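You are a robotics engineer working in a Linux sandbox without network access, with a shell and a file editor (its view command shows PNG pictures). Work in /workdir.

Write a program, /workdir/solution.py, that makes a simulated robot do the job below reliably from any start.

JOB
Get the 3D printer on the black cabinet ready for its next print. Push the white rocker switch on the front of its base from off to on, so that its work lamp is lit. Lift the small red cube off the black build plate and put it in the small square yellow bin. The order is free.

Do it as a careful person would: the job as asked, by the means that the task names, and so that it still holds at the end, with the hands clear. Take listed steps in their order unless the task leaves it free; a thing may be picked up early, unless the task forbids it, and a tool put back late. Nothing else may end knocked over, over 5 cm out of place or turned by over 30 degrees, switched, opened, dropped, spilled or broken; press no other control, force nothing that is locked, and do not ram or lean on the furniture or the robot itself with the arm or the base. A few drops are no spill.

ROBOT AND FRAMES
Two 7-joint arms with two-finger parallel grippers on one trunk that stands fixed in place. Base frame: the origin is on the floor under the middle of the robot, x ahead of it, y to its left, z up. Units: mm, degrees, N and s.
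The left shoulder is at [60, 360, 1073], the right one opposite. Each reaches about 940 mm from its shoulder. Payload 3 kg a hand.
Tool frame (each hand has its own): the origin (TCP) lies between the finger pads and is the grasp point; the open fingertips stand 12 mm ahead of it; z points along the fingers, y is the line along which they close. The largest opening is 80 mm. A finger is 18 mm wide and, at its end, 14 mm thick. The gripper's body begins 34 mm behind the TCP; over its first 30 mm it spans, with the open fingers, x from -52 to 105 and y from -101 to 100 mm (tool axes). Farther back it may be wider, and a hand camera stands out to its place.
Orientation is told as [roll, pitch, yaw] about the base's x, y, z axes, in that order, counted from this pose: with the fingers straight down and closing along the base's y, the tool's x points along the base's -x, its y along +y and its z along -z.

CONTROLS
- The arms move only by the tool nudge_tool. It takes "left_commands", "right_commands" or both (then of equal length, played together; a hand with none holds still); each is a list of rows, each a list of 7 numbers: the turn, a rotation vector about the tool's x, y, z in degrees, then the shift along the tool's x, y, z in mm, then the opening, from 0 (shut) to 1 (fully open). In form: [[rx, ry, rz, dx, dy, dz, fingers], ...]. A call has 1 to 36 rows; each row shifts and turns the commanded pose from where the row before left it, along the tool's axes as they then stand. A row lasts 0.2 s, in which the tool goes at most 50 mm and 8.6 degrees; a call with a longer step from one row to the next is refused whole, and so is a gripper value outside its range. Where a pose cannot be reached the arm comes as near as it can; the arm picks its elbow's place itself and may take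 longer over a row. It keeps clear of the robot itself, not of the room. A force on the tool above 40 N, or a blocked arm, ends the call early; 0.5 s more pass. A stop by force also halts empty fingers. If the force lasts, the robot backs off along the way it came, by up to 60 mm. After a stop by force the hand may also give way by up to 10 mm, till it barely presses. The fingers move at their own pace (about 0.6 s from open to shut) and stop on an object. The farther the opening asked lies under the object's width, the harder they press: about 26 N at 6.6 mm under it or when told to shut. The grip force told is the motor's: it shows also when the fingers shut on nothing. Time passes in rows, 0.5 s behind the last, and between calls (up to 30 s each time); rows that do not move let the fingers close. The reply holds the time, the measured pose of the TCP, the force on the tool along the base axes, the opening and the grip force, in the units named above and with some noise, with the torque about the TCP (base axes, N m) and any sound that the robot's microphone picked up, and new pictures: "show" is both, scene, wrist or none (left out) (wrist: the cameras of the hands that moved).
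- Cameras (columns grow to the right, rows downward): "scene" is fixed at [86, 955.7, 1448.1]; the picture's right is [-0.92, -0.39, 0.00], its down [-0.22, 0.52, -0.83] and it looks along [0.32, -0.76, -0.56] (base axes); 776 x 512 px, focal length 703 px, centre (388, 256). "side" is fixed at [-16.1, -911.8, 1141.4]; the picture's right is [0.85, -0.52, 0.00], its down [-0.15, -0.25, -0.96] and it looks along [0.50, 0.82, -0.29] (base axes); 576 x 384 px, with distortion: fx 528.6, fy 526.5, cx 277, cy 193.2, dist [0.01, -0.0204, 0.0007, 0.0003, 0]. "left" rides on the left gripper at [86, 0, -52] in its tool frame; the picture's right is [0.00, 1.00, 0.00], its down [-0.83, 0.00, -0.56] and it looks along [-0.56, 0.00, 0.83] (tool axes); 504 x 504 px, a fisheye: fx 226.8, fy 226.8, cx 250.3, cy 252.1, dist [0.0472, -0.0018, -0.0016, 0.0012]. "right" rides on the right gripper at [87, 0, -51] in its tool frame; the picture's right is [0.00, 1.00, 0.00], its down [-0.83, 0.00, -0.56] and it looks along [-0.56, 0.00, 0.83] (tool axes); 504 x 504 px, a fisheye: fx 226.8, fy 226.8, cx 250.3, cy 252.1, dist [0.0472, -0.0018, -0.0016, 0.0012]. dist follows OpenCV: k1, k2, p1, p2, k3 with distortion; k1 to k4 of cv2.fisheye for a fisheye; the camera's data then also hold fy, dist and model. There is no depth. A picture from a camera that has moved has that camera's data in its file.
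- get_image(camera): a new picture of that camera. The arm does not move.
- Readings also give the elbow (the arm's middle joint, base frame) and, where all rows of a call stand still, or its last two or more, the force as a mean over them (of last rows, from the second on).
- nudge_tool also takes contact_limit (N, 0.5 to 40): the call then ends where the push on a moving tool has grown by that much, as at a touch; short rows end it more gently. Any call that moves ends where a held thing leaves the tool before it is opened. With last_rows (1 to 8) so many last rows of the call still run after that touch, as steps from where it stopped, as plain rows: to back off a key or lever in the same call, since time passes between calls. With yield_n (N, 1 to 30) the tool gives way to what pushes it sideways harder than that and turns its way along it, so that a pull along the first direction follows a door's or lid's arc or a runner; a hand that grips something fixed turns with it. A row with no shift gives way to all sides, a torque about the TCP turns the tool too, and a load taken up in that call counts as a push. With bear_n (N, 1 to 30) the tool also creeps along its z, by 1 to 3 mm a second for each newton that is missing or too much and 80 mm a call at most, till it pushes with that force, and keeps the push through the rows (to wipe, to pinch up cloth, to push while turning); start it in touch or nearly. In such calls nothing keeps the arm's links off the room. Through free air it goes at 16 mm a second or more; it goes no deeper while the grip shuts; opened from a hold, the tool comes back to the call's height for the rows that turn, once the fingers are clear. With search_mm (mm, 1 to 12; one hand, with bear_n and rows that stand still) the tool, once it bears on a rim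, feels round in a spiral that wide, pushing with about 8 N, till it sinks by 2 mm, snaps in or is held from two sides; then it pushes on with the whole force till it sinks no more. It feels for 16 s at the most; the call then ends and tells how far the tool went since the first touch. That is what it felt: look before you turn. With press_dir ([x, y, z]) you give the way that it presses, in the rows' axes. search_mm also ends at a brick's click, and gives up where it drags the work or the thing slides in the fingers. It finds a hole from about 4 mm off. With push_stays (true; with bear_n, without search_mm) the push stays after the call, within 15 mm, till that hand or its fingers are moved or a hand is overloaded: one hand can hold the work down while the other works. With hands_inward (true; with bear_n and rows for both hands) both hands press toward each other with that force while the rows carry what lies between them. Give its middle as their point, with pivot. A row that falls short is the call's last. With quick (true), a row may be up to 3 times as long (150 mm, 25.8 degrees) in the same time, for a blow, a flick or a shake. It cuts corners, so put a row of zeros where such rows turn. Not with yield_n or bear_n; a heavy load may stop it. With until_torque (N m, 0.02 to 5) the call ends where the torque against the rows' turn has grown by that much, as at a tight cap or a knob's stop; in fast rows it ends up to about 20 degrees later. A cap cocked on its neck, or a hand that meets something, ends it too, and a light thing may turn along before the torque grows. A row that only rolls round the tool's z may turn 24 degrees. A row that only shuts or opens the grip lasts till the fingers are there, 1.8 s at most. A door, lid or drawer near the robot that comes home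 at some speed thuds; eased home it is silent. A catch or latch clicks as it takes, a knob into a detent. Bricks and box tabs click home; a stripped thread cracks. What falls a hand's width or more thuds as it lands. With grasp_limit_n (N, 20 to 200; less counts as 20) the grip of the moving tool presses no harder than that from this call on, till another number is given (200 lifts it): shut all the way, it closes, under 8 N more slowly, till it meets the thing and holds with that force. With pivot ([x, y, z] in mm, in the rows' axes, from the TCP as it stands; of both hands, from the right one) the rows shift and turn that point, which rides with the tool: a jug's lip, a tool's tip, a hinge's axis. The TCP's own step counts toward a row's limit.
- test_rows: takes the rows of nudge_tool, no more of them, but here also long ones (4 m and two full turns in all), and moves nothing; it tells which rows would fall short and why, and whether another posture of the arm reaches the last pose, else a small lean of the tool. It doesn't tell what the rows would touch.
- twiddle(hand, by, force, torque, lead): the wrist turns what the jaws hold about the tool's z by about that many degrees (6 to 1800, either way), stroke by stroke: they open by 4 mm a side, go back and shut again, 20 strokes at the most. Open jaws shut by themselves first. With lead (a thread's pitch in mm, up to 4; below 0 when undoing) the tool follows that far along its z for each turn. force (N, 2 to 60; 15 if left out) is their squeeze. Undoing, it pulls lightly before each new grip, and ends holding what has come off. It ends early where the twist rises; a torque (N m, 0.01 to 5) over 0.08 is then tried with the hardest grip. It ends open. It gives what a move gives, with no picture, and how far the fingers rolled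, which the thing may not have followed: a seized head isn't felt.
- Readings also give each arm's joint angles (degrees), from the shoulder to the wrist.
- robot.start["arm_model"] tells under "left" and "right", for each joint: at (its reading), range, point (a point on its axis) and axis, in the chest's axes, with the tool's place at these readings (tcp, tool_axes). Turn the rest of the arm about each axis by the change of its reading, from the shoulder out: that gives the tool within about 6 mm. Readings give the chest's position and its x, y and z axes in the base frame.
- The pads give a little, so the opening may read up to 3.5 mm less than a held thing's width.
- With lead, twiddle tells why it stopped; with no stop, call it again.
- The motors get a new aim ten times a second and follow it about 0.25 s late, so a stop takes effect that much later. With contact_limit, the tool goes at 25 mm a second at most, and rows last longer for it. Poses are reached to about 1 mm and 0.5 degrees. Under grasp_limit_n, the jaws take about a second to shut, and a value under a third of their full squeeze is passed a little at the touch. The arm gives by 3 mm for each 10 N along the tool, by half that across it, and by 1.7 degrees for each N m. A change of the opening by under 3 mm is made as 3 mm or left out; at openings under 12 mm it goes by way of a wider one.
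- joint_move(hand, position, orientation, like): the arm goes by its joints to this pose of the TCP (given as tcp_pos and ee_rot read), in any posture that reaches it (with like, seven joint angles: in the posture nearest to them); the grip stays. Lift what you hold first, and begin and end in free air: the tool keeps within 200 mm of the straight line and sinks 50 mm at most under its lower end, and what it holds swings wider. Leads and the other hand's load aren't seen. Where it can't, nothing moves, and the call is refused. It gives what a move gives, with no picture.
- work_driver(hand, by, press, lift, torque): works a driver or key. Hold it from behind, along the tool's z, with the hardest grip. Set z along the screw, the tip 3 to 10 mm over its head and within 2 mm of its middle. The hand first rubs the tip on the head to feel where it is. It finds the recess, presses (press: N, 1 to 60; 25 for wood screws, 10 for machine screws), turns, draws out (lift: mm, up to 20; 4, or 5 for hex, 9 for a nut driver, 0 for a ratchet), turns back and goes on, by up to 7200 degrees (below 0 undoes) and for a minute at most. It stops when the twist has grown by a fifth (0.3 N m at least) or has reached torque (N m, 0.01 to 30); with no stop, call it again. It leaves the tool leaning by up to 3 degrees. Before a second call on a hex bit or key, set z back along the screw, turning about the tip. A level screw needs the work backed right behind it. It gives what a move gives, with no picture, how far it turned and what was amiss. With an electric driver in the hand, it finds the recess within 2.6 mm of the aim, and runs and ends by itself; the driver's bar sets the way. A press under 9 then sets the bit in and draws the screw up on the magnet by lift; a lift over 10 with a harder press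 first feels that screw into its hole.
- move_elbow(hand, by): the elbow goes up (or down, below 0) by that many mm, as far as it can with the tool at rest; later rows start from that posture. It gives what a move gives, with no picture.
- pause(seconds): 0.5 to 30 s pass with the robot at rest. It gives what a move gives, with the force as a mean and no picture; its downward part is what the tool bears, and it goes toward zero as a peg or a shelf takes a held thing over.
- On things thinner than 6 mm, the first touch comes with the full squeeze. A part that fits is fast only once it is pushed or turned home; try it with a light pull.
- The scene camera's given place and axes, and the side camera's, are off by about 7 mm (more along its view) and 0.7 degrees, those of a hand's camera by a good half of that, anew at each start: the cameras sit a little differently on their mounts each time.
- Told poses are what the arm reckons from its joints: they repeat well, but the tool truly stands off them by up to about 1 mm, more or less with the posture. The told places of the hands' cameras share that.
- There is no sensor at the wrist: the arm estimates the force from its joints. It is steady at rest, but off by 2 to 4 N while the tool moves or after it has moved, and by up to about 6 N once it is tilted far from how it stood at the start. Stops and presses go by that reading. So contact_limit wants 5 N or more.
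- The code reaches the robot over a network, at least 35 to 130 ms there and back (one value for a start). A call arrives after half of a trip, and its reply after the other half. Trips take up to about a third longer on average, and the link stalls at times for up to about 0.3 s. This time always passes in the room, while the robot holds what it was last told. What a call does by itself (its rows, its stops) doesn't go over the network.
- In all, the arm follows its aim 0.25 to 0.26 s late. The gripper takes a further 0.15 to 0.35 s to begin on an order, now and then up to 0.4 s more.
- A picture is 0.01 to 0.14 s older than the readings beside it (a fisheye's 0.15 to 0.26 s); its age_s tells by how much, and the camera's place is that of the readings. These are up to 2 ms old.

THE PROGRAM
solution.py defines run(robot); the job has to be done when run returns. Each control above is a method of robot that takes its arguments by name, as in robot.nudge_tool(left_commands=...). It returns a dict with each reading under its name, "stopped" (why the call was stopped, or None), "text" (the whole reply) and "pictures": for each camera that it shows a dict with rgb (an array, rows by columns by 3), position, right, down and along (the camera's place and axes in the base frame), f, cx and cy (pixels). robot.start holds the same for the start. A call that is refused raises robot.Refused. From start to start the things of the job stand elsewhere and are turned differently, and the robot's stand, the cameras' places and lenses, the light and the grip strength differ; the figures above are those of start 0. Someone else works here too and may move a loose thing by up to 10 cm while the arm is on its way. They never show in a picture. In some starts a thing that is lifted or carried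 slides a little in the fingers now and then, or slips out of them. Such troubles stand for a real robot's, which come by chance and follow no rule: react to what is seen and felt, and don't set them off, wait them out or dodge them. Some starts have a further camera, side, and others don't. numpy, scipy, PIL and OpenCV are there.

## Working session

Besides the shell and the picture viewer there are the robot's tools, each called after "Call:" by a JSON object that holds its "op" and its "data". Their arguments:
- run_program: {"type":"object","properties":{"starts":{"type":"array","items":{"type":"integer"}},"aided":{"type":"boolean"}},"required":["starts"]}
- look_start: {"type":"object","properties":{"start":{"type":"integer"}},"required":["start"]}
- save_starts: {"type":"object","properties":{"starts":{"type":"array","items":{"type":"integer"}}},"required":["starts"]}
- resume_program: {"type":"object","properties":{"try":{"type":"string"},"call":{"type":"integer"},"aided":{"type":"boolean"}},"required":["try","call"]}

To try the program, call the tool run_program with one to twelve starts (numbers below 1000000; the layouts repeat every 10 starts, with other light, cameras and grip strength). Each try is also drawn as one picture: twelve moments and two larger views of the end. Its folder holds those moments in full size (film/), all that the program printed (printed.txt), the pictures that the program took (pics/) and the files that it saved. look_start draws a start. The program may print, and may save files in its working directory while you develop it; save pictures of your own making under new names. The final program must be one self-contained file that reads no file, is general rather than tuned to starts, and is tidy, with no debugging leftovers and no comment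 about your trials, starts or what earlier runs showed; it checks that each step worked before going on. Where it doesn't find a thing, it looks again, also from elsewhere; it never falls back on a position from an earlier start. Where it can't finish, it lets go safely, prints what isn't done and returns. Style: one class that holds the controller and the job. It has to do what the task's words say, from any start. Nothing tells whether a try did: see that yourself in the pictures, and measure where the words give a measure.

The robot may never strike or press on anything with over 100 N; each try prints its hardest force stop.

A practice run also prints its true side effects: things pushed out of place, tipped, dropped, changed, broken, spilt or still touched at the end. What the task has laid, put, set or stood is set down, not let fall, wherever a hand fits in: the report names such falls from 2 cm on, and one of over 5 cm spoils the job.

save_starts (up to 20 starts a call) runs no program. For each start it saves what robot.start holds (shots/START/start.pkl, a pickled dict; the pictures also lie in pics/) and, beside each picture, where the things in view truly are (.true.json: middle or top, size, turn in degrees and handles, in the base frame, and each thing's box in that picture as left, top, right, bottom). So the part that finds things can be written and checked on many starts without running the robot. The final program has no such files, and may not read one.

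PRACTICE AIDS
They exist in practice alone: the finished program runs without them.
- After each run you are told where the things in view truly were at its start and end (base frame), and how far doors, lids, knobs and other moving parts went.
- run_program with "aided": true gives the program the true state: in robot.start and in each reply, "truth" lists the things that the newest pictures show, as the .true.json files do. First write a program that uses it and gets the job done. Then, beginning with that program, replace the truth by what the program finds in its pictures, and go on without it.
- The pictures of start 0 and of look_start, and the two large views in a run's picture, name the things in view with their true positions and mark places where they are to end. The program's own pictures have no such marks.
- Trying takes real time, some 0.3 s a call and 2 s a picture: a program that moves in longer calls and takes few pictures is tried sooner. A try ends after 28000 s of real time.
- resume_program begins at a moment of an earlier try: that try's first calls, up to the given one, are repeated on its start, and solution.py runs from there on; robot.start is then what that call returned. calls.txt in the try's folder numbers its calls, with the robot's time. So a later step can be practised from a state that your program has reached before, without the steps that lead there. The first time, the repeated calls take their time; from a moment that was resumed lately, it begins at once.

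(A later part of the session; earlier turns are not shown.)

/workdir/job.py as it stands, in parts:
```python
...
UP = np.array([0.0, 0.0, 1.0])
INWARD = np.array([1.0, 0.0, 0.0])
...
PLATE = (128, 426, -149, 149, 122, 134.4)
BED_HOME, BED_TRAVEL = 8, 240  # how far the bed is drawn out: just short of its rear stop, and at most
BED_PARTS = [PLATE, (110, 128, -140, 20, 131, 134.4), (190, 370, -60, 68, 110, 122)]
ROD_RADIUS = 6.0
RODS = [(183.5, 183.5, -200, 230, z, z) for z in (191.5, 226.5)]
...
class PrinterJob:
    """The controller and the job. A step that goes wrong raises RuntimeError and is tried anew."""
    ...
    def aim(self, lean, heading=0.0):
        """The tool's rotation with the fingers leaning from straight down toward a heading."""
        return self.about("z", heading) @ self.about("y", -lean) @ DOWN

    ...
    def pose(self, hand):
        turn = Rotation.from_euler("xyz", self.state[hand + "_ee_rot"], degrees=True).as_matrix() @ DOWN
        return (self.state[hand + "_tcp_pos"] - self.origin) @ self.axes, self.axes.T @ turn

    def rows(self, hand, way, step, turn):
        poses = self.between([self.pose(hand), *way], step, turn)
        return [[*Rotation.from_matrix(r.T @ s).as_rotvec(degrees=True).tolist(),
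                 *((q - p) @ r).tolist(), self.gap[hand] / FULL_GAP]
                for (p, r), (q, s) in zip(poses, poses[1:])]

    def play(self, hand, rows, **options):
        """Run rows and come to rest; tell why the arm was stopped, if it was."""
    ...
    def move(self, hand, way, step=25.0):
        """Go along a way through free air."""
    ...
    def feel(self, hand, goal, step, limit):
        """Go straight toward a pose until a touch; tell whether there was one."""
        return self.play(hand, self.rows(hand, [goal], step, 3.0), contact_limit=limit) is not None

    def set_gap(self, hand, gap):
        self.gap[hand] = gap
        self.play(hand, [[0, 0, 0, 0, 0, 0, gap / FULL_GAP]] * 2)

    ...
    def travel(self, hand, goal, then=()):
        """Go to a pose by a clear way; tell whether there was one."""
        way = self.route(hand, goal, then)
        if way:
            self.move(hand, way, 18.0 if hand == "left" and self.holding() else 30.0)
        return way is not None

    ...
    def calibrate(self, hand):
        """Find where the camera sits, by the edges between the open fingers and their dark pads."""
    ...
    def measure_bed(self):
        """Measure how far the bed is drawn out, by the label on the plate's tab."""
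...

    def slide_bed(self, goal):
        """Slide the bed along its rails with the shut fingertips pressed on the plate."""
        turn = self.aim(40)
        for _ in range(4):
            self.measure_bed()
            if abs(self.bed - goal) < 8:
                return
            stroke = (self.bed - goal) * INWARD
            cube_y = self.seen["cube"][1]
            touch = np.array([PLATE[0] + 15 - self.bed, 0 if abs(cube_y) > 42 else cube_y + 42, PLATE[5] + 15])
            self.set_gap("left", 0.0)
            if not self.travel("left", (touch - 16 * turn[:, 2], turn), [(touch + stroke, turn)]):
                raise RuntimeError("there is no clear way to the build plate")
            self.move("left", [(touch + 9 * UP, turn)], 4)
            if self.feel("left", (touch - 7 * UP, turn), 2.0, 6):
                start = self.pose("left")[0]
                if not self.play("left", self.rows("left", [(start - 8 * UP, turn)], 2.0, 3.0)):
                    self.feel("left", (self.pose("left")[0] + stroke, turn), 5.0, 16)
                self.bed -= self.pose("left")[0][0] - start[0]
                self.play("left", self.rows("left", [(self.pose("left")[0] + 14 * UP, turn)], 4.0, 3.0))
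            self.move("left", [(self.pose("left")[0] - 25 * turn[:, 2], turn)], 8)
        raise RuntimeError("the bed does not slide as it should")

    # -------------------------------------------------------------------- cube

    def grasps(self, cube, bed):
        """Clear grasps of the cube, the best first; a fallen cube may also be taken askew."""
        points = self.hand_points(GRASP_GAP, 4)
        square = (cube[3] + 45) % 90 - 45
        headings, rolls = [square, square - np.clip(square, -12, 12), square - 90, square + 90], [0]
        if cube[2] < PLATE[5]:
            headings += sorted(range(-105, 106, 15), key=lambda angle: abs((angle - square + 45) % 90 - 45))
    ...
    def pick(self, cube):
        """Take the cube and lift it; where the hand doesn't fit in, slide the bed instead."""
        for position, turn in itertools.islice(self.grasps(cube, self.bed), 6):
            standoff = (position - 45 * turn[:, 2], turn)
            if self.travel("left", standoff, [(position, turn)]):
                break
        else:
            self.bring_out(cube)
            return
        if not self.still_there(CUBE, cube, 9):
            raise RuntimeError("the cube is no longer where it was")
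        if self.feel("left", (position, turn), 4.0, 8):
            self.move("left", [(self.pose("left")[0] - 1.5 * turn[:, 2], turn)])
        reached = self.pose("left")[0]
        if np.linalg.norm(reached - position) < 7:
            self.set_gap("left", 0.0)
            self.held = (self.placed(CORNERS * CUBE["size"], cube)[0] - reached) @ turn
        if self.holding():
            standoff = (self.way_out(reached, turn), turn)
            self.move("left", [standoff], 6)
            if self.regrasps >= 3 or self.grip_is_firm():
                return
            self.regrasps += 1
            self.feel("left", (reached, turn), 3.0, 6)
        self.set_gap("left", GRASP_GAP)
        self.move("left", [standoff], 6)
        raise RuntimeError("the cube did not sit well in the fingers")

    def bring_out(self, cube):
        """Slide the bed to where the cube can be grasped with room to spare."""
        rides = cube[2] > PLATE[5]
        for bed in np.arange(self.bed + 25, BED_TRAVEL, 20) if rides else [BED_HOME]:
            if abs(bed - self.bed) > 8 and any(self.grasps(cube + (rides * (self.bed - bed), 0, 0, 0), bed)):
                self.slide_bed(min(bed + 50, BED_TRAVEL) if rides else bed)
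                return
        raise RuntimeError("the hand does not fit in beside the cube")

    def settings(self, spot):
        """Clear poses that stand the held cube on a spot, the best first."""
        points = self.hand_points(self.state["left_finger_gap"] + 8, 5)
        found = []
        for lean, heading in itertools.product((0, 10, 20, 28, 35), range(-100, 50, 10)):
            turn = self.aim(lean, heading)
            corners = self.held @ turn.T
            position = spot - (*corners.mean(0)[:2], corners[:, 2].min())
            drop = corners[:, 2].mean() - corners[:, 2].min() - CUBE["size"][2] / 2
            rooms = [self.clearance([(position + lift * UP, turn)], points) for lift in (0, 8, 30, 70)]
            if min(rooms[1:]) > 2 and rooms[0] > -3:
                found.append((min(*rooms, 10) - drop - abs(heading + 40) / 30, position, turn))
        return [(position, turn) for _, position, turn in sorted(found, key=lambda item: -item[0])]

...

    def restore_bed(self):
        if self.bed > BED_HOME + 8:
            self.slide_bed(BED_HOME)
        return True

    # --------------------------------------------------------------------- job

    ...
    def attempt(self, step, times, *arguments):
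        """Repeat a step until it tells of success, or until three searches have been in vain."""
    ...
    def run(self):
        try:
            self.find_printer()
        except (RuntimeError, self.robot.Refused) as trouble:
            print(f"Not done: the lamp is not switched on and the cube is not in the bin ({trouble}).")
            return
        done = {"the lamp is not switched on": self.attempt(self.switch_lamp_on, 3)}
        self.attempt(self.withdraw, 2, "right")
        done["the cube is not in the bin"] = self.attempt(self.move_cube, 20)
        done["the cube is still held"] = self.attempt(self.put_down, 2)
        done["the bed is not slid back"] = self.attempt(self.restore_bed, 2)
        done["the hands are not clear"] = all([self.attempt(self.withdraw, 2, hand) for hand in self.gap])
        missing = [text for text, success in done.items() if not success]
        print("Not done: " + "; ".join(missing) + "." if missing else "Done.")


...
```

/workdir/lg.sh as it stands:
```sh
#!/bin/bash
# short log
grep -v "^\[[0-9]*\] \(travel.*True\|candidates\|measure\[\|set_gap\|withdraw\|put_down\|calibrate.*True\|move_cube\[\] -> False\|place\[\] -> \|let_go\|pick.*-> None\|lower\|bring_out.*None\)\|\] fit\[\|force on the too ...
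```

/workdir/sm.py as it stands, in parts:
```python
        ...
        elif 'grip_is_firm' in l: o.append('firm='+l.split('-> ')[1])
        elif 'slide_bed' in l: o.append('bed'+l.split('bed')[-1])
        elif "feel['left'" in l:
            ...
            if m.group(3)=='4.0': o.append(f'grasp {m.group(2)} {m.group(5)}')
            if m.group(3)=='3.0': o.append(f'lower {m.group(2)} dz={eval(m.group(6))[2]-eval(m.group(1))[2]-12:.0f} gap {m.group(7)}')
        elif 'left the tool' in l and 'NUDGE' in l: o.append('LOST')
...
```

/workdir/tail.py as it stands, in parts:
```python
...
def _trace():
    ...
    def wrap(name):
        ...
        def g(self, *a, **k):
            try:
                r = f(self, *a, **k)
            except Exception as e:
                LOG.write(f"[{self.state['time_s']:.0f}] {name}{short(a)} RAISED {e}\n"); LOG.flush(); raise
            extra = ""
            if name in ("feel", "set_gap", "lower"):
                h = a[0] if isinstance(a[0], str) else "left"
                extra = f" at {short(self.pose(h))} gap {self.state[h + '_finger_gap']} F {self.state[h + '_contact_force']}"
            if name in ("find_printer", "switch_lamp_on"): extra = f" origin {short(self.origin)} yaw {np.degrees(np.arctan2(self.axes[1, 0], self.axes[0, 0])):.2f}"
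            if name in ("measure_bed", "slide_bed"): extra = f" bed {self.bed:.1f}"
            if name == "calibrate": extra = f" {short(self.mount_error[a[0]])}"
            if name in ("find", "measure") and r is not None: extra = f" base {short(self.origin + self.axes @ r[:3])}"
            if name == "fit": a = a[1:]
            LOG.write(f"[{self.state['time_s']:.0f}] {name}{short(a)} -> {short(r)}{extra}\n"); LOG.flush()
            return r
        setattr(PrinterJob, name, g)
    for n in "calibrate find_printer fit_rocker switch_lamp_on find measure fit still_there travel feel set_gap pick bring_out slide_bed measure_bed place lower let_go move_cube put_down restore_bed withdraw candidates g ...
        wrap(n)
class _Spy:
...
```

View /workdir/v1.png

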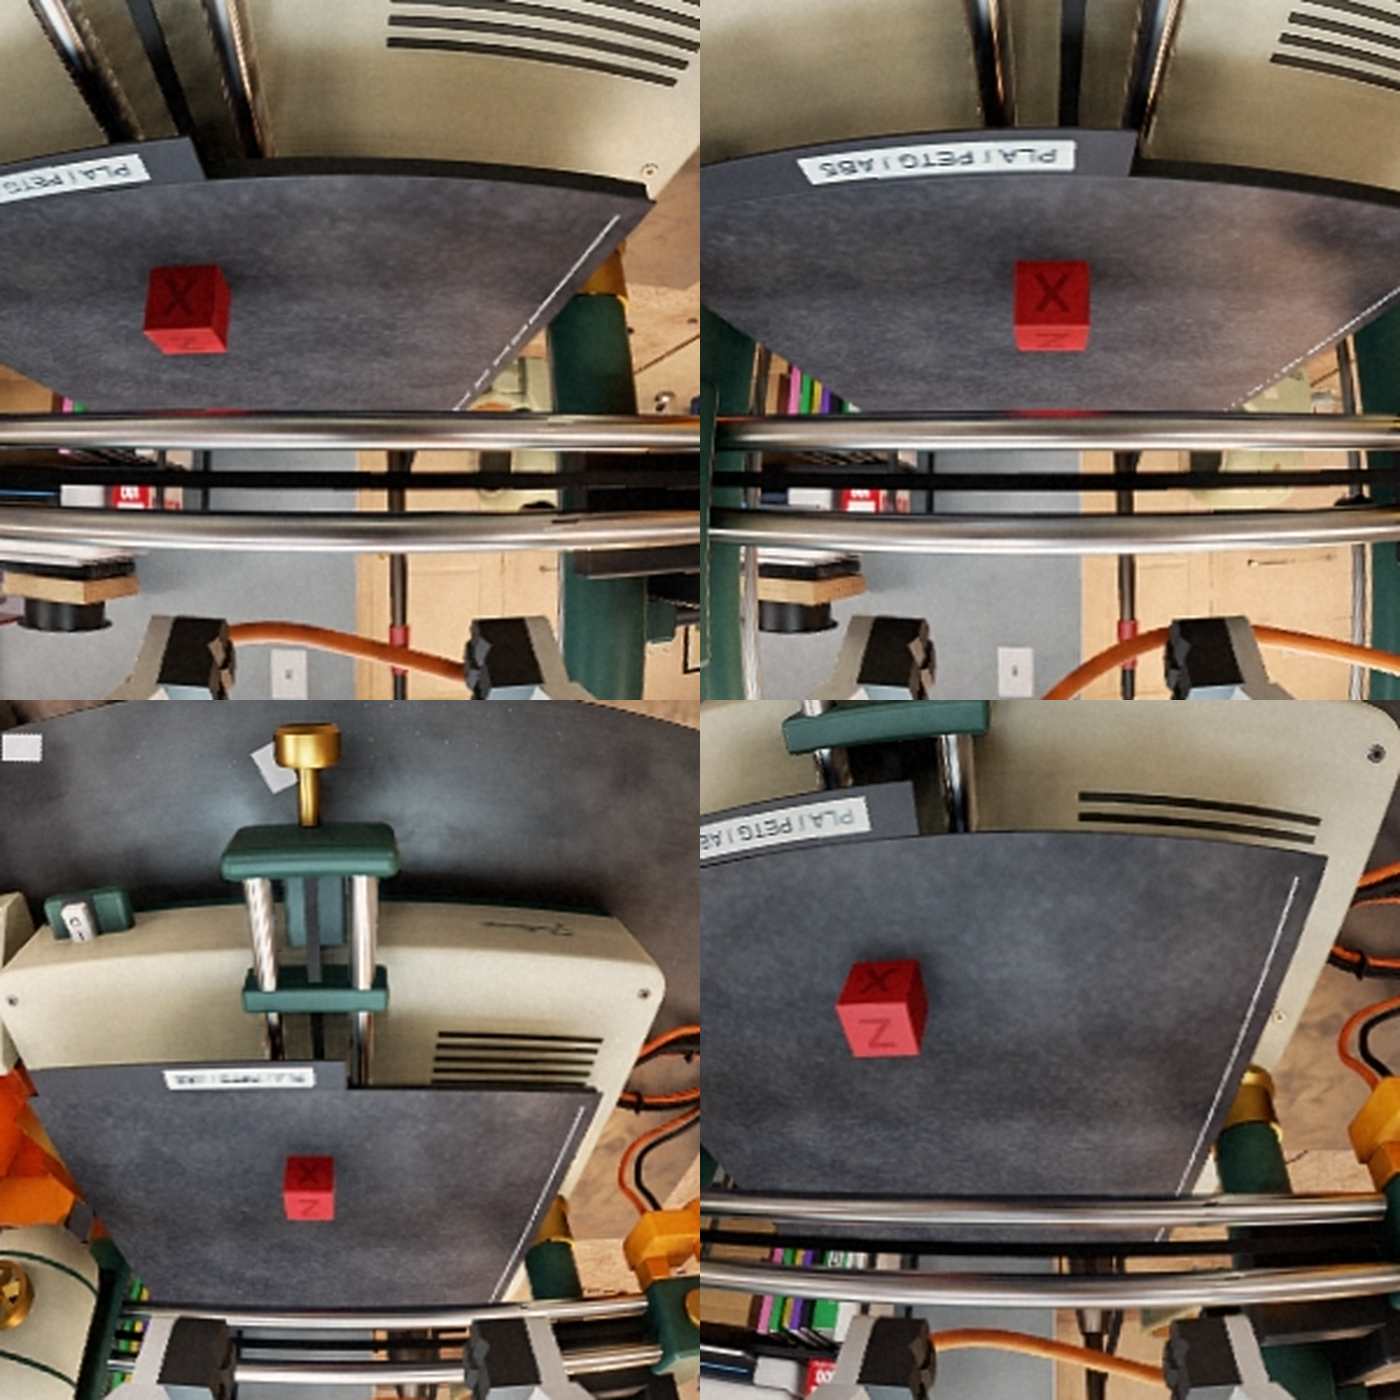

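```bash
cd /workdir && python - <<'E'
s=open('job.py').read()
a=s.index('    def slide_bed(self, goal):'); b=s.index('    # -------------------------------------------------------------------- cube')
new='''    def draw_bed(self, goal, turn):
        """Draw the bed outward with the fingertips pressed on the plate, beside the cube."""
        stroke = (self.bed - goal) * INWARD
        cube_y = self.seen["cube"][1]
        touch = np.array([PLATE[0] + 15 - self.bed, 0 if abs(cube_y) > 42 else cube_y + 42, PLATE[5] + 15])
        if not self.travel("left", (touch - 16 * turn[:, 2], turn), [(touch + stroke, turn)]):
            raise RuntimeError("there is no clear way to the build plate")
        self.move("left", [(touch + 9 * UP, turn)], 4)
        if self.feel("left", (touch - 7 * UP, turn), 2.0, 6):
            start = self.pose("left")[0]
            if not self.play("left", self.rows("left", [(start - 8 * UP, turn)], 2.0, 3.0)):
                self.feel("left", (self.pose("left")[0] + stroke, turn), 5.0, 16)
            self.bed -= self.pose("left")[0][0] - start[0]
            self.play("left", self.rows("left", [(self.pose("left")[0] + 14 * UP, turn)], 4.0, 3.0))

    def push_bed(self, goal, turn):
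        """Push the bed inward by its front edge, beside the plate's tab."""
        start, end = (BED_PUSH - bed * INWARD for bed in (self.bed + 18, goal))
        if not self.travel("left", (start, turn), [(end, turn)]):
            raise RuntimeError("there is no clear way to the bed's edge")
        self.feel("left", (end, turn), 5.0, 16)
        self.bed = min(self.bed, (BED_PUSH - self.pose("left")[0])[0])

    def slide_bed(self, goal):
        """Slide the bed along its rails until it is seen to be drawn out so far."""
        turn = self.aim(40)
        for _ in range(4):
            self.measure_bed()
            if abs(self.bed - goal) < 8:
                return
            self.set_gap("left", 0.0)
            (self.draw_bed if goal > self.bed else self.push_bed)(goal, turn)
            self.move("left", [(self.pose("left")[0] - 25 * turn[:, 2], turn)], 8)
        raise RuntimeError("the bed does not slide as it should")

'''
s=s[:a]+new+s[b:]
s=s.replace('''BED_PARTS = [''','''BED_PUSH = np.array([113.5, 85.0, 130.5])  # the TCP when leaning fingertips meet the edge of the bed at rest
BED_PARTS = [''',1)
open('job.py','w').write(s)
E
cat > exp5.py <<'E'

def run(robot):
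    np.set_printoptions(precision=1,suppress=True)
    J=PrinterJob(_Spy(robot)); J.origin=np.array([577.3,-19.4,599.9]); J.gap={'left':48.,'right':0.}; J.bed=70
    J.seen['cube']=np.array([0,300,15,0.])
    J.set_gap('left',80.); J.calibrate('left')
    for g in (8,75,8,150,8,230,8,75,4):
        J.slide_bed(g); print(g,J.bed)
E
cat job.py tail.py exp5.py > solution.py
```

```text
(no output)
```

Call:
{"op": "resume_program", "data": {"try": "031_start20", "call": 92, "aided": true}}

```text
start 20: the program ran to its end; ended at 293 s after 130 calls; force stops 0; side effects: printer bed was changed; picture: runs/032_start20/film.png
truly, at the start (base frame, mm): three-d printer light switch middle [575.0, -150.0, 651.0], turned to -12.0 degrees (shut -12.0, open 12.0); test cube middle [763.0, -20.0, 747.0], turned -90.0 degrees; printed bin middle [523.0, 334.0, 620.0], turned 85.0 degrees; filament feed tube middle [744.0, -302.0, 1018.0]; print head cable middle [727.0, 25.0, 905.0]; print head middle [716.0, -170.0, 831.0], slid to -0.0 (shut -14.0, open 280.0); filament dryer dry button middle [721.0, -397.0, 812.0], slid to -0.0 (shut 0.0, open 3.0); printer gantry middle [787.0, 58.0, 814.0], slid to -0.0 (shut -16.0, open 240.0); three-d printer power switch middle [650.0, 186.0, 646.0], turned to 12.0 degrees (shut -12.0, open 12.0); black camera lead middle [734.0, 269.0, 642.0]; filament spool middle [885.0, -412.0, 879.0], turned -172.0 degrees; orange camera lead middle [733.0, 267.0, 634.0]; filament dryer heat dial middle [716.0, -557.0, 812.0], turned to 0.0 degrees (shut 0.0, open 120.0); three-d printer file button middle [596.0, -274.0, 665.0], slid to -0.0 (shut 0.0, open 3.0); three-d printer print button middle [596.0, -236.0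, 665.0], slid to -0.0 (shut 0.0, open 3.0); tied coil of cable middle [729.0, 272.0, 607.0], turned -86.0 degrees
truly, at the end (base frame, mm): three-d printer light switch middle [577.0, -150.0, 651.0], turned to 12.0 degrees (shut -12.0, open 12.0); test cube middle [523.0, 334.0, 616.0], turned -140.0 degrees; printed bin middle [523.0, 334.0, 620.0], turned 85.0 degrees; print head cable middle [727.0, 25.0, 905.0]; printer gantry middle [787.0, 58.0, 814.0], slid to -0.0 (shut -16.0, open 240.0); print head middle [716.0, -170.0, 831.0], slid to -0.0 (shut -14.0, open 280.0); three-d printer belt knob middle [491.0, -16.0, 672.0], turned to 135.0 degrees (shut 0.0, open 270.0); build plate middle [836.0, -18.0, 733.0], turned -91.0 degrees; print bed middle [850.0, -19.0, 725.0], slid to 6.9 (shut 0.0, open 270.0); three-d printer power switch middle [650.0, 186.0, 646.0], turned to 12.0 degrees (shut -12.0, open 12.0); tape scrap middle [511.0, -39.0, 600.0], turned -65.0 degrees; three-d printer print button middle [596.0, -236.0, 665.0], slid to -0.0 (shut 0.0, open 3.0); soldering mat middle [455.0, -558.0, 763.0], turned -89.0 degrees; three-d printer heat button middle [578.0, -236.0, 649.0], slid to -0.0 (shut 0.0, open 3.0); filament feed tube middle [744.0, -302.0, 1018.0]; three-d printer file button middle [596.0, -274.0, 665.0], slid to -0.0 (shut 0.0, open 3.0)
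truly, parts that move: three-d printer light switch turns from -12 (shut) to 12 (open) degrees: -12 at the start, -12 to 12 on the way, 12 at the end; print head slides from -14 (shut) to 280 (open) mm: -0 at the start, -0 to -0 on the way, -0 at the end; filament dryer dry button slides from 0 (shut) to 3 (open) mm: -0 at the start, -0 to -0 on the way, -0 at the end; printer gantry slides from -16 (shut) to 240 (open) mm: -0 at the start, -0 to -0 on the way, -0 at the end; three-d printer power switch turns from -12 (shut) to 12 (open) degrees: 12 at the start, 12 to 12 on the way, 12 at the end; filament dryer heat dial turns from 0 (shut) to 120 (open) degrees: 0 at the start, 0 to 0 on the way, 0 at the end; three-d printer file button slides from 0 (shut) to 3 (open) mm: -0 at the start, -0 to -0 on the way, -0 at the end; three-d printer print button slides from 0 (shut) to 3 (open) mm: -0 at the start, -0 to -0 on the way, -0 at the end
8 13.001206679047792
75 73.3721864396747
8 14.928041975272874
150 144.9213746884301
8 13.566014299735734
230 228.97809877214848
8 15.154512417653258
75 72.13515278438103
4 10.499291536784867
```

```bash
cd /workdir && ./lg.sh 032_start20 190 | grep -v "build plate" | head -50; for r in runs/02[123]_* runs/01[5-9]_* runs/020_*; do echo -n "$(basename $r):$(grep -o 'slide_bed\[[0-9.]*\]' $r/log.txt 2>/dev/null| tr -d 'slide_bed[]' | tr '\n' ',') "; done; sed -i 's/for g in (8,75,8,150,8,230,8,75,4):/for g in (8,):/' exp5.py; cat job.py tail.py exp5.py > solution.py
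```

```text
      TRUTH test cube ([523.0, 334.0, 616.0], -140.0, None)
      TRUTH printed bin ([523.0, 334.0, 620.0], 85.0, None)
      TRUTH print bed ([786.0, -19.0, 725.0], None, 70.4)
[124] measure_bed[] -> None bed 72.3
      TRUTH print bed ([846.0, -19.0, 725.0], None, 10.5)
[133] feel['left', [[105.5, 85.0, 130.5], 'R40/0'], 5.0, 16] -> False at [[104.5, 84.4, 130.0], 'R40/0'] gap 0.0 F [-4.7, 0.9, -1.9]
[136] measure_bed[] -> None bed 13.0
[136] slide_bed[8] -> None bed 13.0
[138] measure_bed[] -> None bed 12.7
      TRUTH print bed ([846.0, -19.0, 725.0], None, 10.4)
[144] feel['left', [[130.3, 0.0, 142.4], 'R40/0'], 2.0, 6] -> True at [[130.6, 0.0, 149.8], 'R40/0'] gap 0.0 F [1.3, 0.5, 1.4]
      TRUTH print bed ([787.0, -19.0, 725.0], None, 69.3)
[149] feel['left', [[68.6, 0.1, 149.7], 'R40/0'], 5.0, 16] -> False at [[70.2, 0.2, 149.6], 'R41/0'] gap 0.0 F [4.3, 4.1, 14.3]
      TRUTH print bed ([787.0, -19.0, 725.0], None, 69.7)
[154] measure_bed[] -> None bed 73.4
[154] slide_bed[75] -> None bed 73.4
[156] measure_bed[] -> None bed 72.4
      TRUTH print bed ([846.0, -19.0, 725.0], None, 10.7)
[164] feel['left', [[105.5, 85.0, 130.5], 'R40/0'], 5.0, 16] -> False at [[104.4, 85.5, 130.4], 'R40/0'] gap 0.0 F [-5.0, 2.6, -2.1]
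      TRUTH print bed ([846.0, -19.0, 725.0], None, 10.6)
[167] measure_bed[] -> None bed 14.9
[167] slide_bed[8] -> None bed 14.9
[169] measure_bed[] -> None bed 13.5
[175] feel['left', [[129.5, 0.0, 142.4], 'R40/0'], 2.0, 6] -> True at [[129.5, -0.1, 149.6], 'R40/0'] gap 0.0 F [1.0, 0.5, -0.5]
      TRUTH print bed ([717.0, -19.0, 725.0], None, 139.7)
[183] feel['left', [[-6.9, -0.3, 149.5], 'R40/0'], 5.0, 16] -> False at [[-3.5, -0.3, 149.3], 'R40/0'] gap 0.0 F [7.1, 0.2, 14.3]
      TRUTH print bed ([717.0, -19.0, 725.0], None, 140.0)
[188] measure_bed[] -> None bed 144.9
[188] slide_bed[150] -> None bed 144.9
[190] measure_bed[] -> None bed 144.9
      TRUTH print bed ([845.0, -19.0, 725.0], None, 11.7)
[200] feel['left', [[105.5, 85.0, 130.5], 'R40/0'], 5.0, 16] -> False at [[103.3, 85.6, 129.3], 'R40/0'] gap 0.0 F [-3.8, -0.4, -4.2]
      TRUTH print bed ([845.0, -19.0, 725.0], None, 11.6)
[204] measure_bed[] -> None bed 13.6
[204] slide_bed[8] -> None bed 13.6
[205] measure_bed[] -> None bed 13.4
      TRUTH print bed ([845.0, -19.0, 725.0], None, 11.5)
[212] feel['left', [[129.6, 0.0, 142.4], 'R40/0'], 2.0, 6] -> True at [[129.9, -0.1, 149.6], 'R40/0'] gap 0.0 F [1.6, 0.4, -0.5]
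      TRUTH print bed ([760.0, -19.0, 725.0], None, 96.7)
[218] feel['left', [[-86.6, -0.1, 149.5], 'R40/0'], 5.0, 16] -> True at [[47.1, 1.6, 149.5], 'R41/0'] gap 0.0 F [2.6, 1.7, 0.8]
[223] measure_bed[] -> None bed 100.0
[230] feel['left', [[43.0, 0.0, 142.4], 'R40/0'], 2.0, 6] -> True at [[43.3, -0.1, 149.3], 'R40/0'] gap 0.0 F [1.0, 1.8, 0.0]
      TRUTH print bed ([633.0, -19.0, 725.0], None, 223.2)
[238] feel['left', [[-86.7, -0.1, 149.2], 'R40/0'], 5.0, 16] -> False at [[-84.5, 0.0, 149.3], 'R40/0'] gap 0.0 F [7.5, 2.5, 15.9]
      TRUTH print bed ([633.0, -19.0, 725.0], None, 223.9)
[243] measure_bed[] -> None bed 229.0
[243] slide_bed[230] -> None bed 229.0
[244] measure_bed[] -> None bed 229.1
      TRUTH print bed ([786.0, -19.0, 725.0], None, 70.8)
      TRUTH print bed ([845.0, -19.0, 725.0], None, 11.1)
021_start20:75.0,5, 021_start21: 021_start22: 021_start23:75.0, 021_start24: 021_start25: 021_start28: 021_start29:75.0,5, 022_start21:195.0,5, 022_start22:155.0,5, 022_start23: 022_start29:75.0,5, 022_start36: 022_start37: 023_start40: 023_start41: 023_start42:75.0,5, 023_start43: 023_start44: 023_start45: 023_start46:75.0,5, 023_start47:75.0,5, 023_start48:95.0,5, 023_start49: 015_start3:85.0,2.0, 016_start3: 017_start3: 018_start3: 019_start4: 019_start5:75.0,5, 019_start6: 019_start7: 020_start8: 
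```

Call:
{"op": "resume_program", "data": {"try": "031_start20", "call": 92, "aided": true}}

```text
start 20: the program ran to its end; ended at 136 s after 13 calls; force stops 0; side effects: printer bed was changed; picture: runs/033_start20/film.png
truly, at the start (base frame, mm): three-d printer light switch middle [575.0, -150.0, 651.0], turned to -12.0 degrees (shut -12.0, open 12.0); test cube middle [763.0, -20.0, 747.0], turned -90.0 degrees; printed bin middle [523.0, 334.0, 620.0], turned 85.0 degrees; filament feed tube middle [744.0, -302.0, 1018.0]; print head cable middle [727.0, 25.0, 905.0]; print head middle [716.0, -170.0, 831.0], slid to -0.0 (shut -14.0, open 280.0); filament dryer dry button middle [721.0, -397.0, 812.0], slid to -0.0 (shut 0.0, open 3.0); printer gantry middle [787.0, 58.0, 814.0], slid to -0.0 (shut -16.0, open 240.0); three-d printer power switch middle [650.0, 186.0, 646.0], turned to 12.0 degrees (shut -12.0, open 12.0); black camera lead middle [734.0, 269.0, 642.0]; filament spool middle [885.0, -412.0, 879.0], turned -172.0 degrees; orange camera lead middle [733.0, 267.0, 634.0]; filament dryer heat dial middle [716.0, -557.0, 812.0], turned to 0.0 degrees (shut 0.0, open 120.0); three-d printer file button middle [596.0, -274.0, 665.0], slid to -0.0 (shut 0.0, open 3.0); three-d printer print button middle [596.0, -236.0, 665.0], slid to -0.0 (shut 0.0, open 3.0); tied coil of cable middle [729.0, 272.0, 607.0], turned -86.0 degrees
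truly, at the end (base frame, mm): three-d printer light switch middle [577.0, -150.0, 651.0], turned to 12.0 degrees (shut -12.0, open 12.0); test cube middle [523.0, 334.0, 616.0], turned -140.0 degrees; printed bin middle [523.0, 334.0, 620.0], turned 85.0 degrees; print head cable middle [727.0, 25.0, 905.0]; printer gantry middle [787.0, 58.0, 814.0], slid to -0.0 (shut -16.0, open 240.0); print head middle [716.0, -170.0, 831.0], slid to -0.0 (shut -14.0, open 280.0); three-d printer belt knob middle [491.0, -16.0, 672.0], turned to 135.0 degrees (shut 0.0, open 270.0); build plate middle [831.0, -20.0, 733.0], turned -90.0 degrees; print bed middle [845.0, -19.0, 725.0], slid to 11.9 (shut 0.0, open 270.0); three-d printer power switch middle [650.0, 186.0, 646.0], turned to 12.0 degrees (shut -12.0, open 12.0); tape scrap middle [511.0, -39.0, 600.0], turned -65.0 degrees; three-d printer print button middle [596.0, -236.0, 665.0], slid to -0.0 (shut 0.0, open 3.0); soldering mat middle [455.0, -558.0, 763.0], turned -89.0 degrees; three-d printer heat button middle [578.0, -236.0, 649.0], slid to -0.0 (shut 0.0, open 3.0); filament feed tube middle [744.0, -302.0, 1018.0]; three-d printer file button middle [596.0, -274.0, 665.0], slid to -0.0 (shut 0.0, open 3.0)
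truly, parts that move: three-d printer light switch turns from -12 (shut) to 12 (open) degrees: -12 at the start, -12 to 12 on the way, 12 at the end; print head slides from -14 (shut) to 280 (open) mm: -0 at the start, -0 to -0 on the way, -0 at the end; filament dryer dry button slides from 0 (shut) to 3 (open) mm: -0 at the start, -0 to -0 on the way, -0 at the end; printer gantry slides from -16 (shut) to 240 (open) mm: -0 at the start, -0 to -0 on the way, -0 at the end; three-d printer power switch turns from -12 (shut) to 12 (open) degrees: 12 at the start, 12 to 12 on the way, 12 at the end; filament dryer heat dial turns from 0 (shut) to 120 (open) degrees: 0 at the start, 0 to 0 on the way, 0 at the end; three-d printer file button slides from 0 (shut) to 3 (open) mm: -0 at the start, -0 to -0 on the way, -0 at the end; three-d printer print button slides from 0 (shut) to 3 (open) mm: -0 at the start, -0 to -0 on the way, -0 at the end
8 13.39455300359469
```

```bash
cd /workdir && cat job.py tail.py > solution.py
```

```text
(no output)
```

Call:
{"op": "run_program", "data": {"starts": [20,78], "aided": true}}

```text
start 20: the program ran to its end; ended at 151 s after 116 calls; force stops 0; side effects: printer bed was changed; picture: runs/034_start20/film.png
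truly, at the start (base frame, mm): three-d printer light switch middle [575.0, -150.0, 651.0], turned to -12.0 degrees (shut -12.0, open 12.0); test cube middle [763.0, -20.0, 747.0], turned -90.0 degrees; printed bin middle [523.0, 334.0, 620.0], turned 85.0 degrees; filament feed tube middle [744.0, -302.0, 1018.0]; print head cable middle [727.0, 25.0, 905.0]; print head middle [716.0, -170.0, 831.0], slid to -0.0 (shut -14.0, open 280.0); filament dryer dry button middle [721.0, -397.0, 812.0], slid to -0.0 (shut 0.0, open 3.0); printer gantry middle [787.0, 58.0, 814.0], slid to -0.0 (shut -16.0, open 240.0); three-d printer power switch middle [650.0, 186.0, 646.0], turned to 12.0 degrees (shut -12.0, open 12.0); black camera lead middle [734.0, 269.0, 642.0]; filament spool middle [885.0, -412.0, 879.0], turned -172.0 degrees; orange camera lead middle [733.0, 267.0, 634.0]; filament dryer heat dial middle [716.0, -557.0, 812.0], turned to 0.0 degrees (shut 0.0, open 120.0); three-d printer file button middle [596.0, -274.0, 665.0], slid to -0.0 (shut 0.0, open 3.0); three-d printer print button middle [596.0, -236.0, 665.0], slid to -0.0 (shut 0.0, open 3.0); tied coil of cable middle [729.0, 272.0, 607.0], turned -86.0 degrees
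truly, at the end (base frame, mm): three-d printer light switch middle [577.0, -150.0, 651.0], turned to 12.0 degrees (shut -12.0, open 12.0); test cube middle [524.0, 336.0, 616.0], turned -139.0 degrees; printed bin middle [524.0, 334.0, 620.0], turned 85.0 degrees; soldering mat middle [455.0, -558.0, 763.0], turned -89.0 degrees; filament feed tube middle [744.0, -302.0, 1018.0]; magnetic hook middle [327.0, -430.0, 651.0], turned -90.0 degrees; filament dryer dry button middle [721.0, -397.0, 812.0], slid to -0.0 (shut 0.0, open 3.0); magnetic hook middle [363.0, -386.0, 621.0], turned 180.0 degrees; three-d printer file button middle [596.0, -274.0, 665.0], slid to -0.0 (shut 0.0, open 3.0); print head middle [716.0, -170.0, 831.0], slid to -0.0 (shut -14.0, open 280.0); three-d printer purge button middle [578.0, -274.0, 649.0], slid to -0.0 (shut 0.0, open 3.0); three-d printer print button middle [596.0, -236.0, 665.0], slid to -0.0 (shut 0.0, open 3.0); masking tape roll middle [533.0, -350.0, 620.0], turned 60.0 degrees; three-d printer heat button middle [578.0, -236.0, 649.0], slid to -0.0 (shut 0.0, open 3.0); magnetic hook middle [327.0, -418.0, 596.0], turned -90.0 degrees; tape scrap middle [476.0, -187.0, 600.0], turned -15.0 degrees
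truly, parts that move: three-d printer light switch turns from -12 (shut) to 12 (open) degrees: -12 at the start, -12 to 12 on the way, 12 at the end; print head slides from -14 (shut) to 280 (open) mm: -0 at the start, -0 to -0 on the way, -0 at the end; filament dryer dry button slides from 0 (shut) to 3 (open) mm: -0 at the start, -0 to -0 on the way, -0 at the end; printer gantry slides from -16 (shut) to 240 (open) mm: -0 at the start, -0 to -0 on the way, -0 at the end; three-d printer power switch turns from -12 (shut) to 12 (open) degrees: 12 at the start, 12 to 12 on the way, 12 at the end; filament dryer heat dial turns from 0 (shut) to 120 (open) degrees: 0 at the start, 0 to 0 on the way, 0 at the end; three-d printer file button slides from 0 (shut) to 3 (open) mm: -0 at the start, -0 to -0 on the way, -0 at the end; three-d printer print button slides from 0 (shut) to 3 (open) mm: -0 at the start, -0 to -0 on the way, -0 at the end
Done.

start 78: the program ran to its end; ended at 135 s after 104 calls; force stops 0; side effects: printer bed was changed; picture: runs/034_start78/film.png
truly, at the start (base frame, mm): three-d printer light switch middle [575.0, -150.0, 651.0], turned to -12.0 degrees (shut -12.0, open 12.0); test cube middle [763.0, -20.0, 747.0], turned -90.0 degrees; printed bin middle [540.0, 230.0, 620.0], turned -121.0 degrees; filament feed tube middle [744.0, -302.0, 1018.0]; print head middle [716.0, -170.0, 831.0], slid to -0.0 (shut -14.0, open 280.0); filament dryer dry button middle [721.0, -397.0, 812.0], slid to -0.0 (shut 0.0, open 3.0); print head cable middle [727.0, 25.0, 905.0]; printer gantry middle [787.0, 58.0, 814.0], slid to -0.0 (shut -16.0, open 240.0); filament spool middle [885.0, -412.0, 879.0], turned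 -172.0 degrees; three-d printer power switch middle [650.0, 186.0, 646.0], turned to 12.0 degrees (shut -12.0, open 12.0); three-d printer file button middle [596.0, -274.0, 665.0], slid to -0.0 (shut 0.0, open 3.0); three-d printer print button middle [596.0, -236.0, 665.0], slid to -0.0 (shut 0.0, open 3.0); filament dryer heat dial middle [716.0, -557.0, 812.0], turned to 0.0 degrees (shut 0.0, open 120.0); black camera lead middle [734.0, 269.0, 642.0]; filament spool middle [885.0, -492.0, 879.0], turned -172.0 degrees; orange camera lead middle [733.0, 267.0, 634.0]
truly, at the end (base frame, mm): three-d printer light switch middle [577.0, -150.0, 651.0], turned to 12.0 degrees (shut -12.0, open 12.0); test cube middle [542.0, 235.0, 616.0], turned -170.0 degrees; printed bin middle [541.0, 230.0, 620.0], turned -121.0 degrees; soldering mat middle [455.0, -558.0, 763.0], turned -89.0 degrees; filament feed tube middle [744.0, -302.0, 1018.0]; magnetic hook middle [327.0, -430.0, 651.0], turned -90.0 degrees; filament dryer dry button middle [721.0, -397.0, 812.0], slid to -0.0 (shut 0.0, open 3.0); magnetic hook middle [363.0, -386.0, 621.0], turned 180.0 degrees; print head middle [716.0, -170.0, 831.0], slid to -0.0 (shut -14.0, open 280.0); three-d printer file button middle [596.0, -274.0, 665.0], slid to -0.0 (shut 0.0, open 3.0); three-d printer purge button middle [578.0, -274.0, 649.0], slid to -0.0 (shut 0.0, open 3.0); three-d printer print button middle [596.0, -236.0, 665.0], slid to -0.0 (shut 0.0, open 3.0); masking tape roll middle [533.0, -350.0, 620.0], turned 60.0 degrees; three-d printer heat button middle [578.0, -236.0, 649.0], slid to -0.0 (shut 0.0, open 3.0); magnetic hook middle [327.0, -418.0, 596.0], turned -90.0 degrees; tape scrap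 middle [476.0, -187.0, 600.0], turned -15.0 degrees
truly, parts that move: three-d printer light switch turns from -12 (shut) to 12 (open) degrees: -12 at the start, -12 to 12 on the way, 12 at the end; print head slides from -14 (shut) to 280 (open) mm: -0 at the start, -0 to -0 on the way, -0 at the end; filament dryer dry button slides from 0 (shut) to 3 (open) mm: -0 at the start, -0 to -0 on the way, -0 at the end; printer gantry slides from -16 (shut) to 240 (open) mm: -0 at the start, -0 to -0 on the way, -0 at the end; three-d printer power switch turns from -12 (shut) to 12 (open) degrees: 12 at the start, 12 to 12 on the way, 12 at the end; three-d printer file button slides from 0 (shut) to 3 (open) mm: -0 at the start, -0 to -0 on the way, -0 at the end; three-d printer print button slides from 0 (shut) to 3 (open) mm: -0 at the start, -0 to -0 on the way, -0 at the end; filament dryer heat dial turns from 0 (shut) to 120 (open) degrees: 0 at the start, 0 to 0 on the way, 0 at the end
Done.
```

```bash
cd /workdir && grep "print bed" runs/034_start20/log.txt | tail -1; grep "print bed" runs/034_start78/log.txt | tail -1
cat > exp5.py <<'E'

def run(robot):
    np.set_printoptions(precision=1,suppress=True)
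    J=PrinterJob(_Spy(robot)); J.origin=np.array([577.3,-19.4,599.9]); J.gap={'left':48.,'right':0.}; J.bed=70
    J.seen['cube']=np.array([0,300,15,0.])
    J.set_gap('left',80.); J.calibrate('left')
    J.measure_bed(); J.set_gap('left',0.); turn=J.aim(40)
    J.push_bed(10,turn)
    print(J.feel('left',(BED_PUSH+10*INWARD,turn),2.0,8), J.pose('left')[0], J.state['left_contact_force'])
    J.move("left", [(J.pose("left")[0] - 25 * turn[:, 2], turn)], 8)
    J.measure_bed(); print(J.bed)
E
cat job.py tail.py exp5.py > solution.py
```

```text
      TRUTH print bed ([846.0, -19.0, 725.0], None, 10.3)
      TRUTH print bed ([846.0, -19.0, 725.0], None, 10.8)
```

Call:
{"op": "resume_program", "data": {"try": "031_start20", "call": 92, "aided": true}}

```text
start 20: the program ran to its end; ended at 139 s after 14 calls; force stops 0; side effects: none; picture: runs/035_start20/film.png
truly, at the start (base frame, mm): three-d printer light switch middle [575.0, -150.0, 651.0], turned to -12.0 degrees (shut -12.0, open 12.0); test cube middle [763.0, -20.0, 747.0], turned -90.0 degrees; printed bin middle [523.0, 334.0, 620.0], turned 85.0 degrees; filament feed tube middle [744.0, -302.0, 1018.0]; print head cable middle [727.0, 25.0, 905.0]; print head middle [716.0, -170.0, 831.0], slid to -0.0 (shut -14.0, open 280.0); filament dryer dry button middle [721.0, -397.0, 812.0], slid to -0.0 (shut 0.0, open 3.0); printer gantry middle [787.0, 58.0, 814.0], slid to -0.0 (shut -16.0, open 240.0); three-d printer power switch middle [650.0, 186.0, 646.0], turned to 12.0 degrees (shut -12.0, open 12.0); black camera lead middle [734.0, 269.0, 642.0]; filament spool middle [885.0, -412.0, 879.0], turned -172.0 degrees; orange camera lead middle [733.0, 267.0, 634.0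]; filament dryer heat dial middle [716.0, -557.0, 812.0], turned to 0.0 degrees (shut 0.0, open 120.0); three-d printer file button middle [596.0, -274.0, 665.0], slid to -0.0 (shut 0.0, open 3.0); three-d printer print button middle [596.0, -236.0, 665.0], slid to -0.0 (shut 0.0, open 3.0); tied coil of cable middle [729.0, 272.0, 607.0], turned -86.0 degrees
truly, at the end (base frame, mm): three-d printer light switch middle [577.0, -150.0, 651.0], turned to 12.0 degrees (shut -12.0, open 12.0); test cube middle [523.0, 334.0, 616.0], turned -140.0 degrees; printed bin middle [523.0, 334.0, 620.0], turned 85.0 degrees; print head cable middle [727.0, 25.0, 905.0]; printer gantry middle [787.0, 58.0, 814.0], slid to -0.0 (shut -16.0, open 240.0); print head middle [716.0, -170.0, 831.0], slid to -0.0 (shut -14.0, open 280.0); three-d printer belt knob middle [491.0, -16.0, 672.0], turned to 135.0 degrees (shut 0.0, open 270.0); build plate middle [843.0, -20.0, 733.0], turned -90.0 degrees; print bed middle [857.0, -19.0, 725.0], slid to -0.0 (shut 0.0, open 270.0); three-d printer power switch middle [650.0, 186.0, 646.0], turned to 12.0 degrees (shut -12.0, open 12.0); tape scrap middle [511.0, -39.0, 600.0], turned -65.0 degrees; three-d printer print button middle [596.0, -236.0, 665.0], slid to -0.0 (shut 0.0, open 3.0); soldering mat middle [455.0, -558.0, 763.0], turned -89.0 degrees; three-d printer heat button middle [578.0, -236.0, 649.0], slid to -0.0 (shut 0.0, open 3.0); filament feed tube middle [744.0, -302.0, 1018.0]; three-d printer file button middle [596.0, -274.0, 665.0], slid to -0.0 (shut 0.0, open 3.0)
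truly, parts that move: three-d printer light switch turns from -12 (shut) to 12 (open) degrees: -12 at the start, -12 to 12 on the way, 12 at the end; print head slides from -14 (shut) to 280 (open) mm: -0 at the start, -0 to -0 on the way, -0 at the end; filament dryer dry button slides from 0 (shut) to 3 (open) mm: -0 at the start, -0 to -0 on the way, -0 at the end; printer gantry slides from -16 (shut) to 240 (open) mm: -0 at the start, -0 to -0 on the way, -0 at the end; three-d printer power switch turns from -12 (shut) to 12 (open) degrees: 12 at the start, 12 to 12 on the way, 12 at the end; filament dryer heat dial turns from 0 (shut) to 120 (open) degrees: 0 at the start, 0 to 0 on the way, 0 at the end; three-d printer file button slides from 0 (shut) to 3 (open) mm: -0 at the start, -0 to -0 on the way, -0 at the end; three-d printer print button slides from 0 (shut) to 3 (open) mm: -0 at the start, -0 to -0 on the way, -0 at the end
True [115.3  85.3 130.4] [0.8, 0.1, -0.4]
0.535211609333996
```

```bash
cd /workdir && python - <<'E'
s=open('job.py').read()
a=s.index('    def draw_bed(self, goal, turn):'); b=s.index('    # -------------------------------------------------------------------- cube')
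new='''    def draw_bed(self, goal):
        """Draw the bed out along its rails with the shut fingertips pressed on the plate."""
        turn = self.aim(40)
        for _ in range(4):
            self.measure_bed()
            if self.bed > goal - 8:
                return
            stroke = (self.bed - goal) * INWARD
            cube_y = self.seen["cube"][1]
            touch = np.array([PLATE[0] + 15 - self.bed, 0 if abs(cube_y) > 42 else cube_y + 42, PLATE[5] + 15])
            self.set_gap("left", 0.0)
            if not self.travel("left", (touch - 16 * turn[:, 2], turn), [(touch + stroke, turn)]):
                raise RuntimeError("there is no clear way to the build plate")
            self.move("left", [(touch + 9 * UP, turn)], 4)
            if self.feel("left", (touch - 7 * UP, turn), 2.0, 6):
                start = self.pose("left")[0]
                if not self.play("left", self.rows("left", [(start - 8 * UP, turn)], 2.0, 3.0)):
                    self.feel("left", (self.pose("left")[0] + stroke, turn), 5.0, 16)
                self.bed -= self.pose("left")[0][0] - start[0]
                self.play("left", self.rows("left", [(self.pose("left")[0] + 14 * UP, turn)], 4.0, 3.0))
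            self.move("left", [(self.pose("left")[0] - 25 * turn[:, 2], turn)], 8)
        raise RuntimeError("the bed does not slide as it should")

    def restore_bed(self):
        """Push a drawn-out bed back by its front edge; tell whether it is at its rear stop."""
        if self.bed == 0:
            return True
        self.measure_bed()
        self.set_gap("left", 0.0)
        turn = self.aim(40)
        start, near, beyond = ((BED_EDGE - bed * INWARD, turn) for bed in (self.bed + 18, 10, -12))
        if not self.travel("left", start, [beyond]):
            raise RuntimeError("there is no clear way to the bed's edge")
        self.feel("left", near, 5.0, 18)
        touched = self.feel("left", beyond, 1.5, 12)
        short = (BED_EDGE - self.pose("left")[0])[0]
        self.move("left", [(self.pose("left")[0] - 25 * turn[:, 2], turn)], 8)
        self.measure_bed()
        if touched and short < 5 and self.bed < 8:
            self.bed = 0
        return self.bed == 0

'''
s=s[:a]+new+s[b:]
s=s.replace('''BED_HOME, BED_TRAVEL = 8, 240  # how far the bed is drawn out: just short of its rear stop, and at most
BED_PUSH = np.array([113.5, 85.0, 130.5])  # the TCP when leaning fingertips meet the edge of the bed at rest
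''','''BED_TRAVEL = 240  # how far the bed is drawn out from its rear stop at most
BED_EDGE = np.array([116.0, 85.0, 130.5])  # the TCP when leaning fingertips hold the bed against that stop
''')
old=s[s.index('    def bring_out(self, cube):'):s.index('    def settings(self, spot):')]
new='''    def make_room(self, cube):
        """Slide the bed to where the cube can be grasped with room to spare."""
        if cube[2] > PLATE[5]:
            for bed in np.arange(self.bed + 25, BED_TRAVEL, 20):
                if any(self.grasps(cube + (self.bed - bed, 0, 0, 0), bed)):
                    self.draw_bed(min(bed + 50, BED_TRAVEL))
                    return
        elif self.bed > 0 and any(self.grasps(cube, 0)):
            self.restore_bed()
            return
        raise RuntimeError("the hand does not fit in beside the cube")

'''
s=s.replace(old,new).replace('self.bring_out(cube)','self.make_room(cube)')
old='''    def restore_bed(self):
        if self.bed > BED_HOME + 8:
            self.slide_bed(BED_HOME)
        return True

'''
assert old in s; s=s.replace(old,'')
s=s.replace('self.attempt(self.restore_bed, 2)','self.attempt(self.restore_bed, 4)')
open('job.py','w').write(s)
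t=open('tail.py').read()
t=t.replace('bring_out slide_bed','make_room draw_bed').replace('("measure_bed", "slide_bed")','("measure_bed", "draw_bed", "restore_bed")')
open('tail.py','w').write(t)
t=open('sm.py').read()
t=t.replace("""elif 'slide_bed' in l: o.append('bed'+l.split('bed')[-1])""","""elif 'draw_bed' in l: o.append('bed'+l.split('bed')[-1])
        elif 'restore_bed' in l: o.append('home '+l.split('[] ')[-1])""").replace("""            if m.group(3)=='3.0'""","""            if m.group(3)=='1.5': o.append(f'stop {m.group(5)} {m.group(6)}')
            if m.group(3)=='3.0'""")
open('sm.py','w').write(t)
E
grep -n "BED_HOME\|slide_bed\|BED_PUSH\|bring_out" job.py; cat job.py tail.py > solution.py; python -c "import solution"; rm -f log.txt
```

```text
(no output)
```

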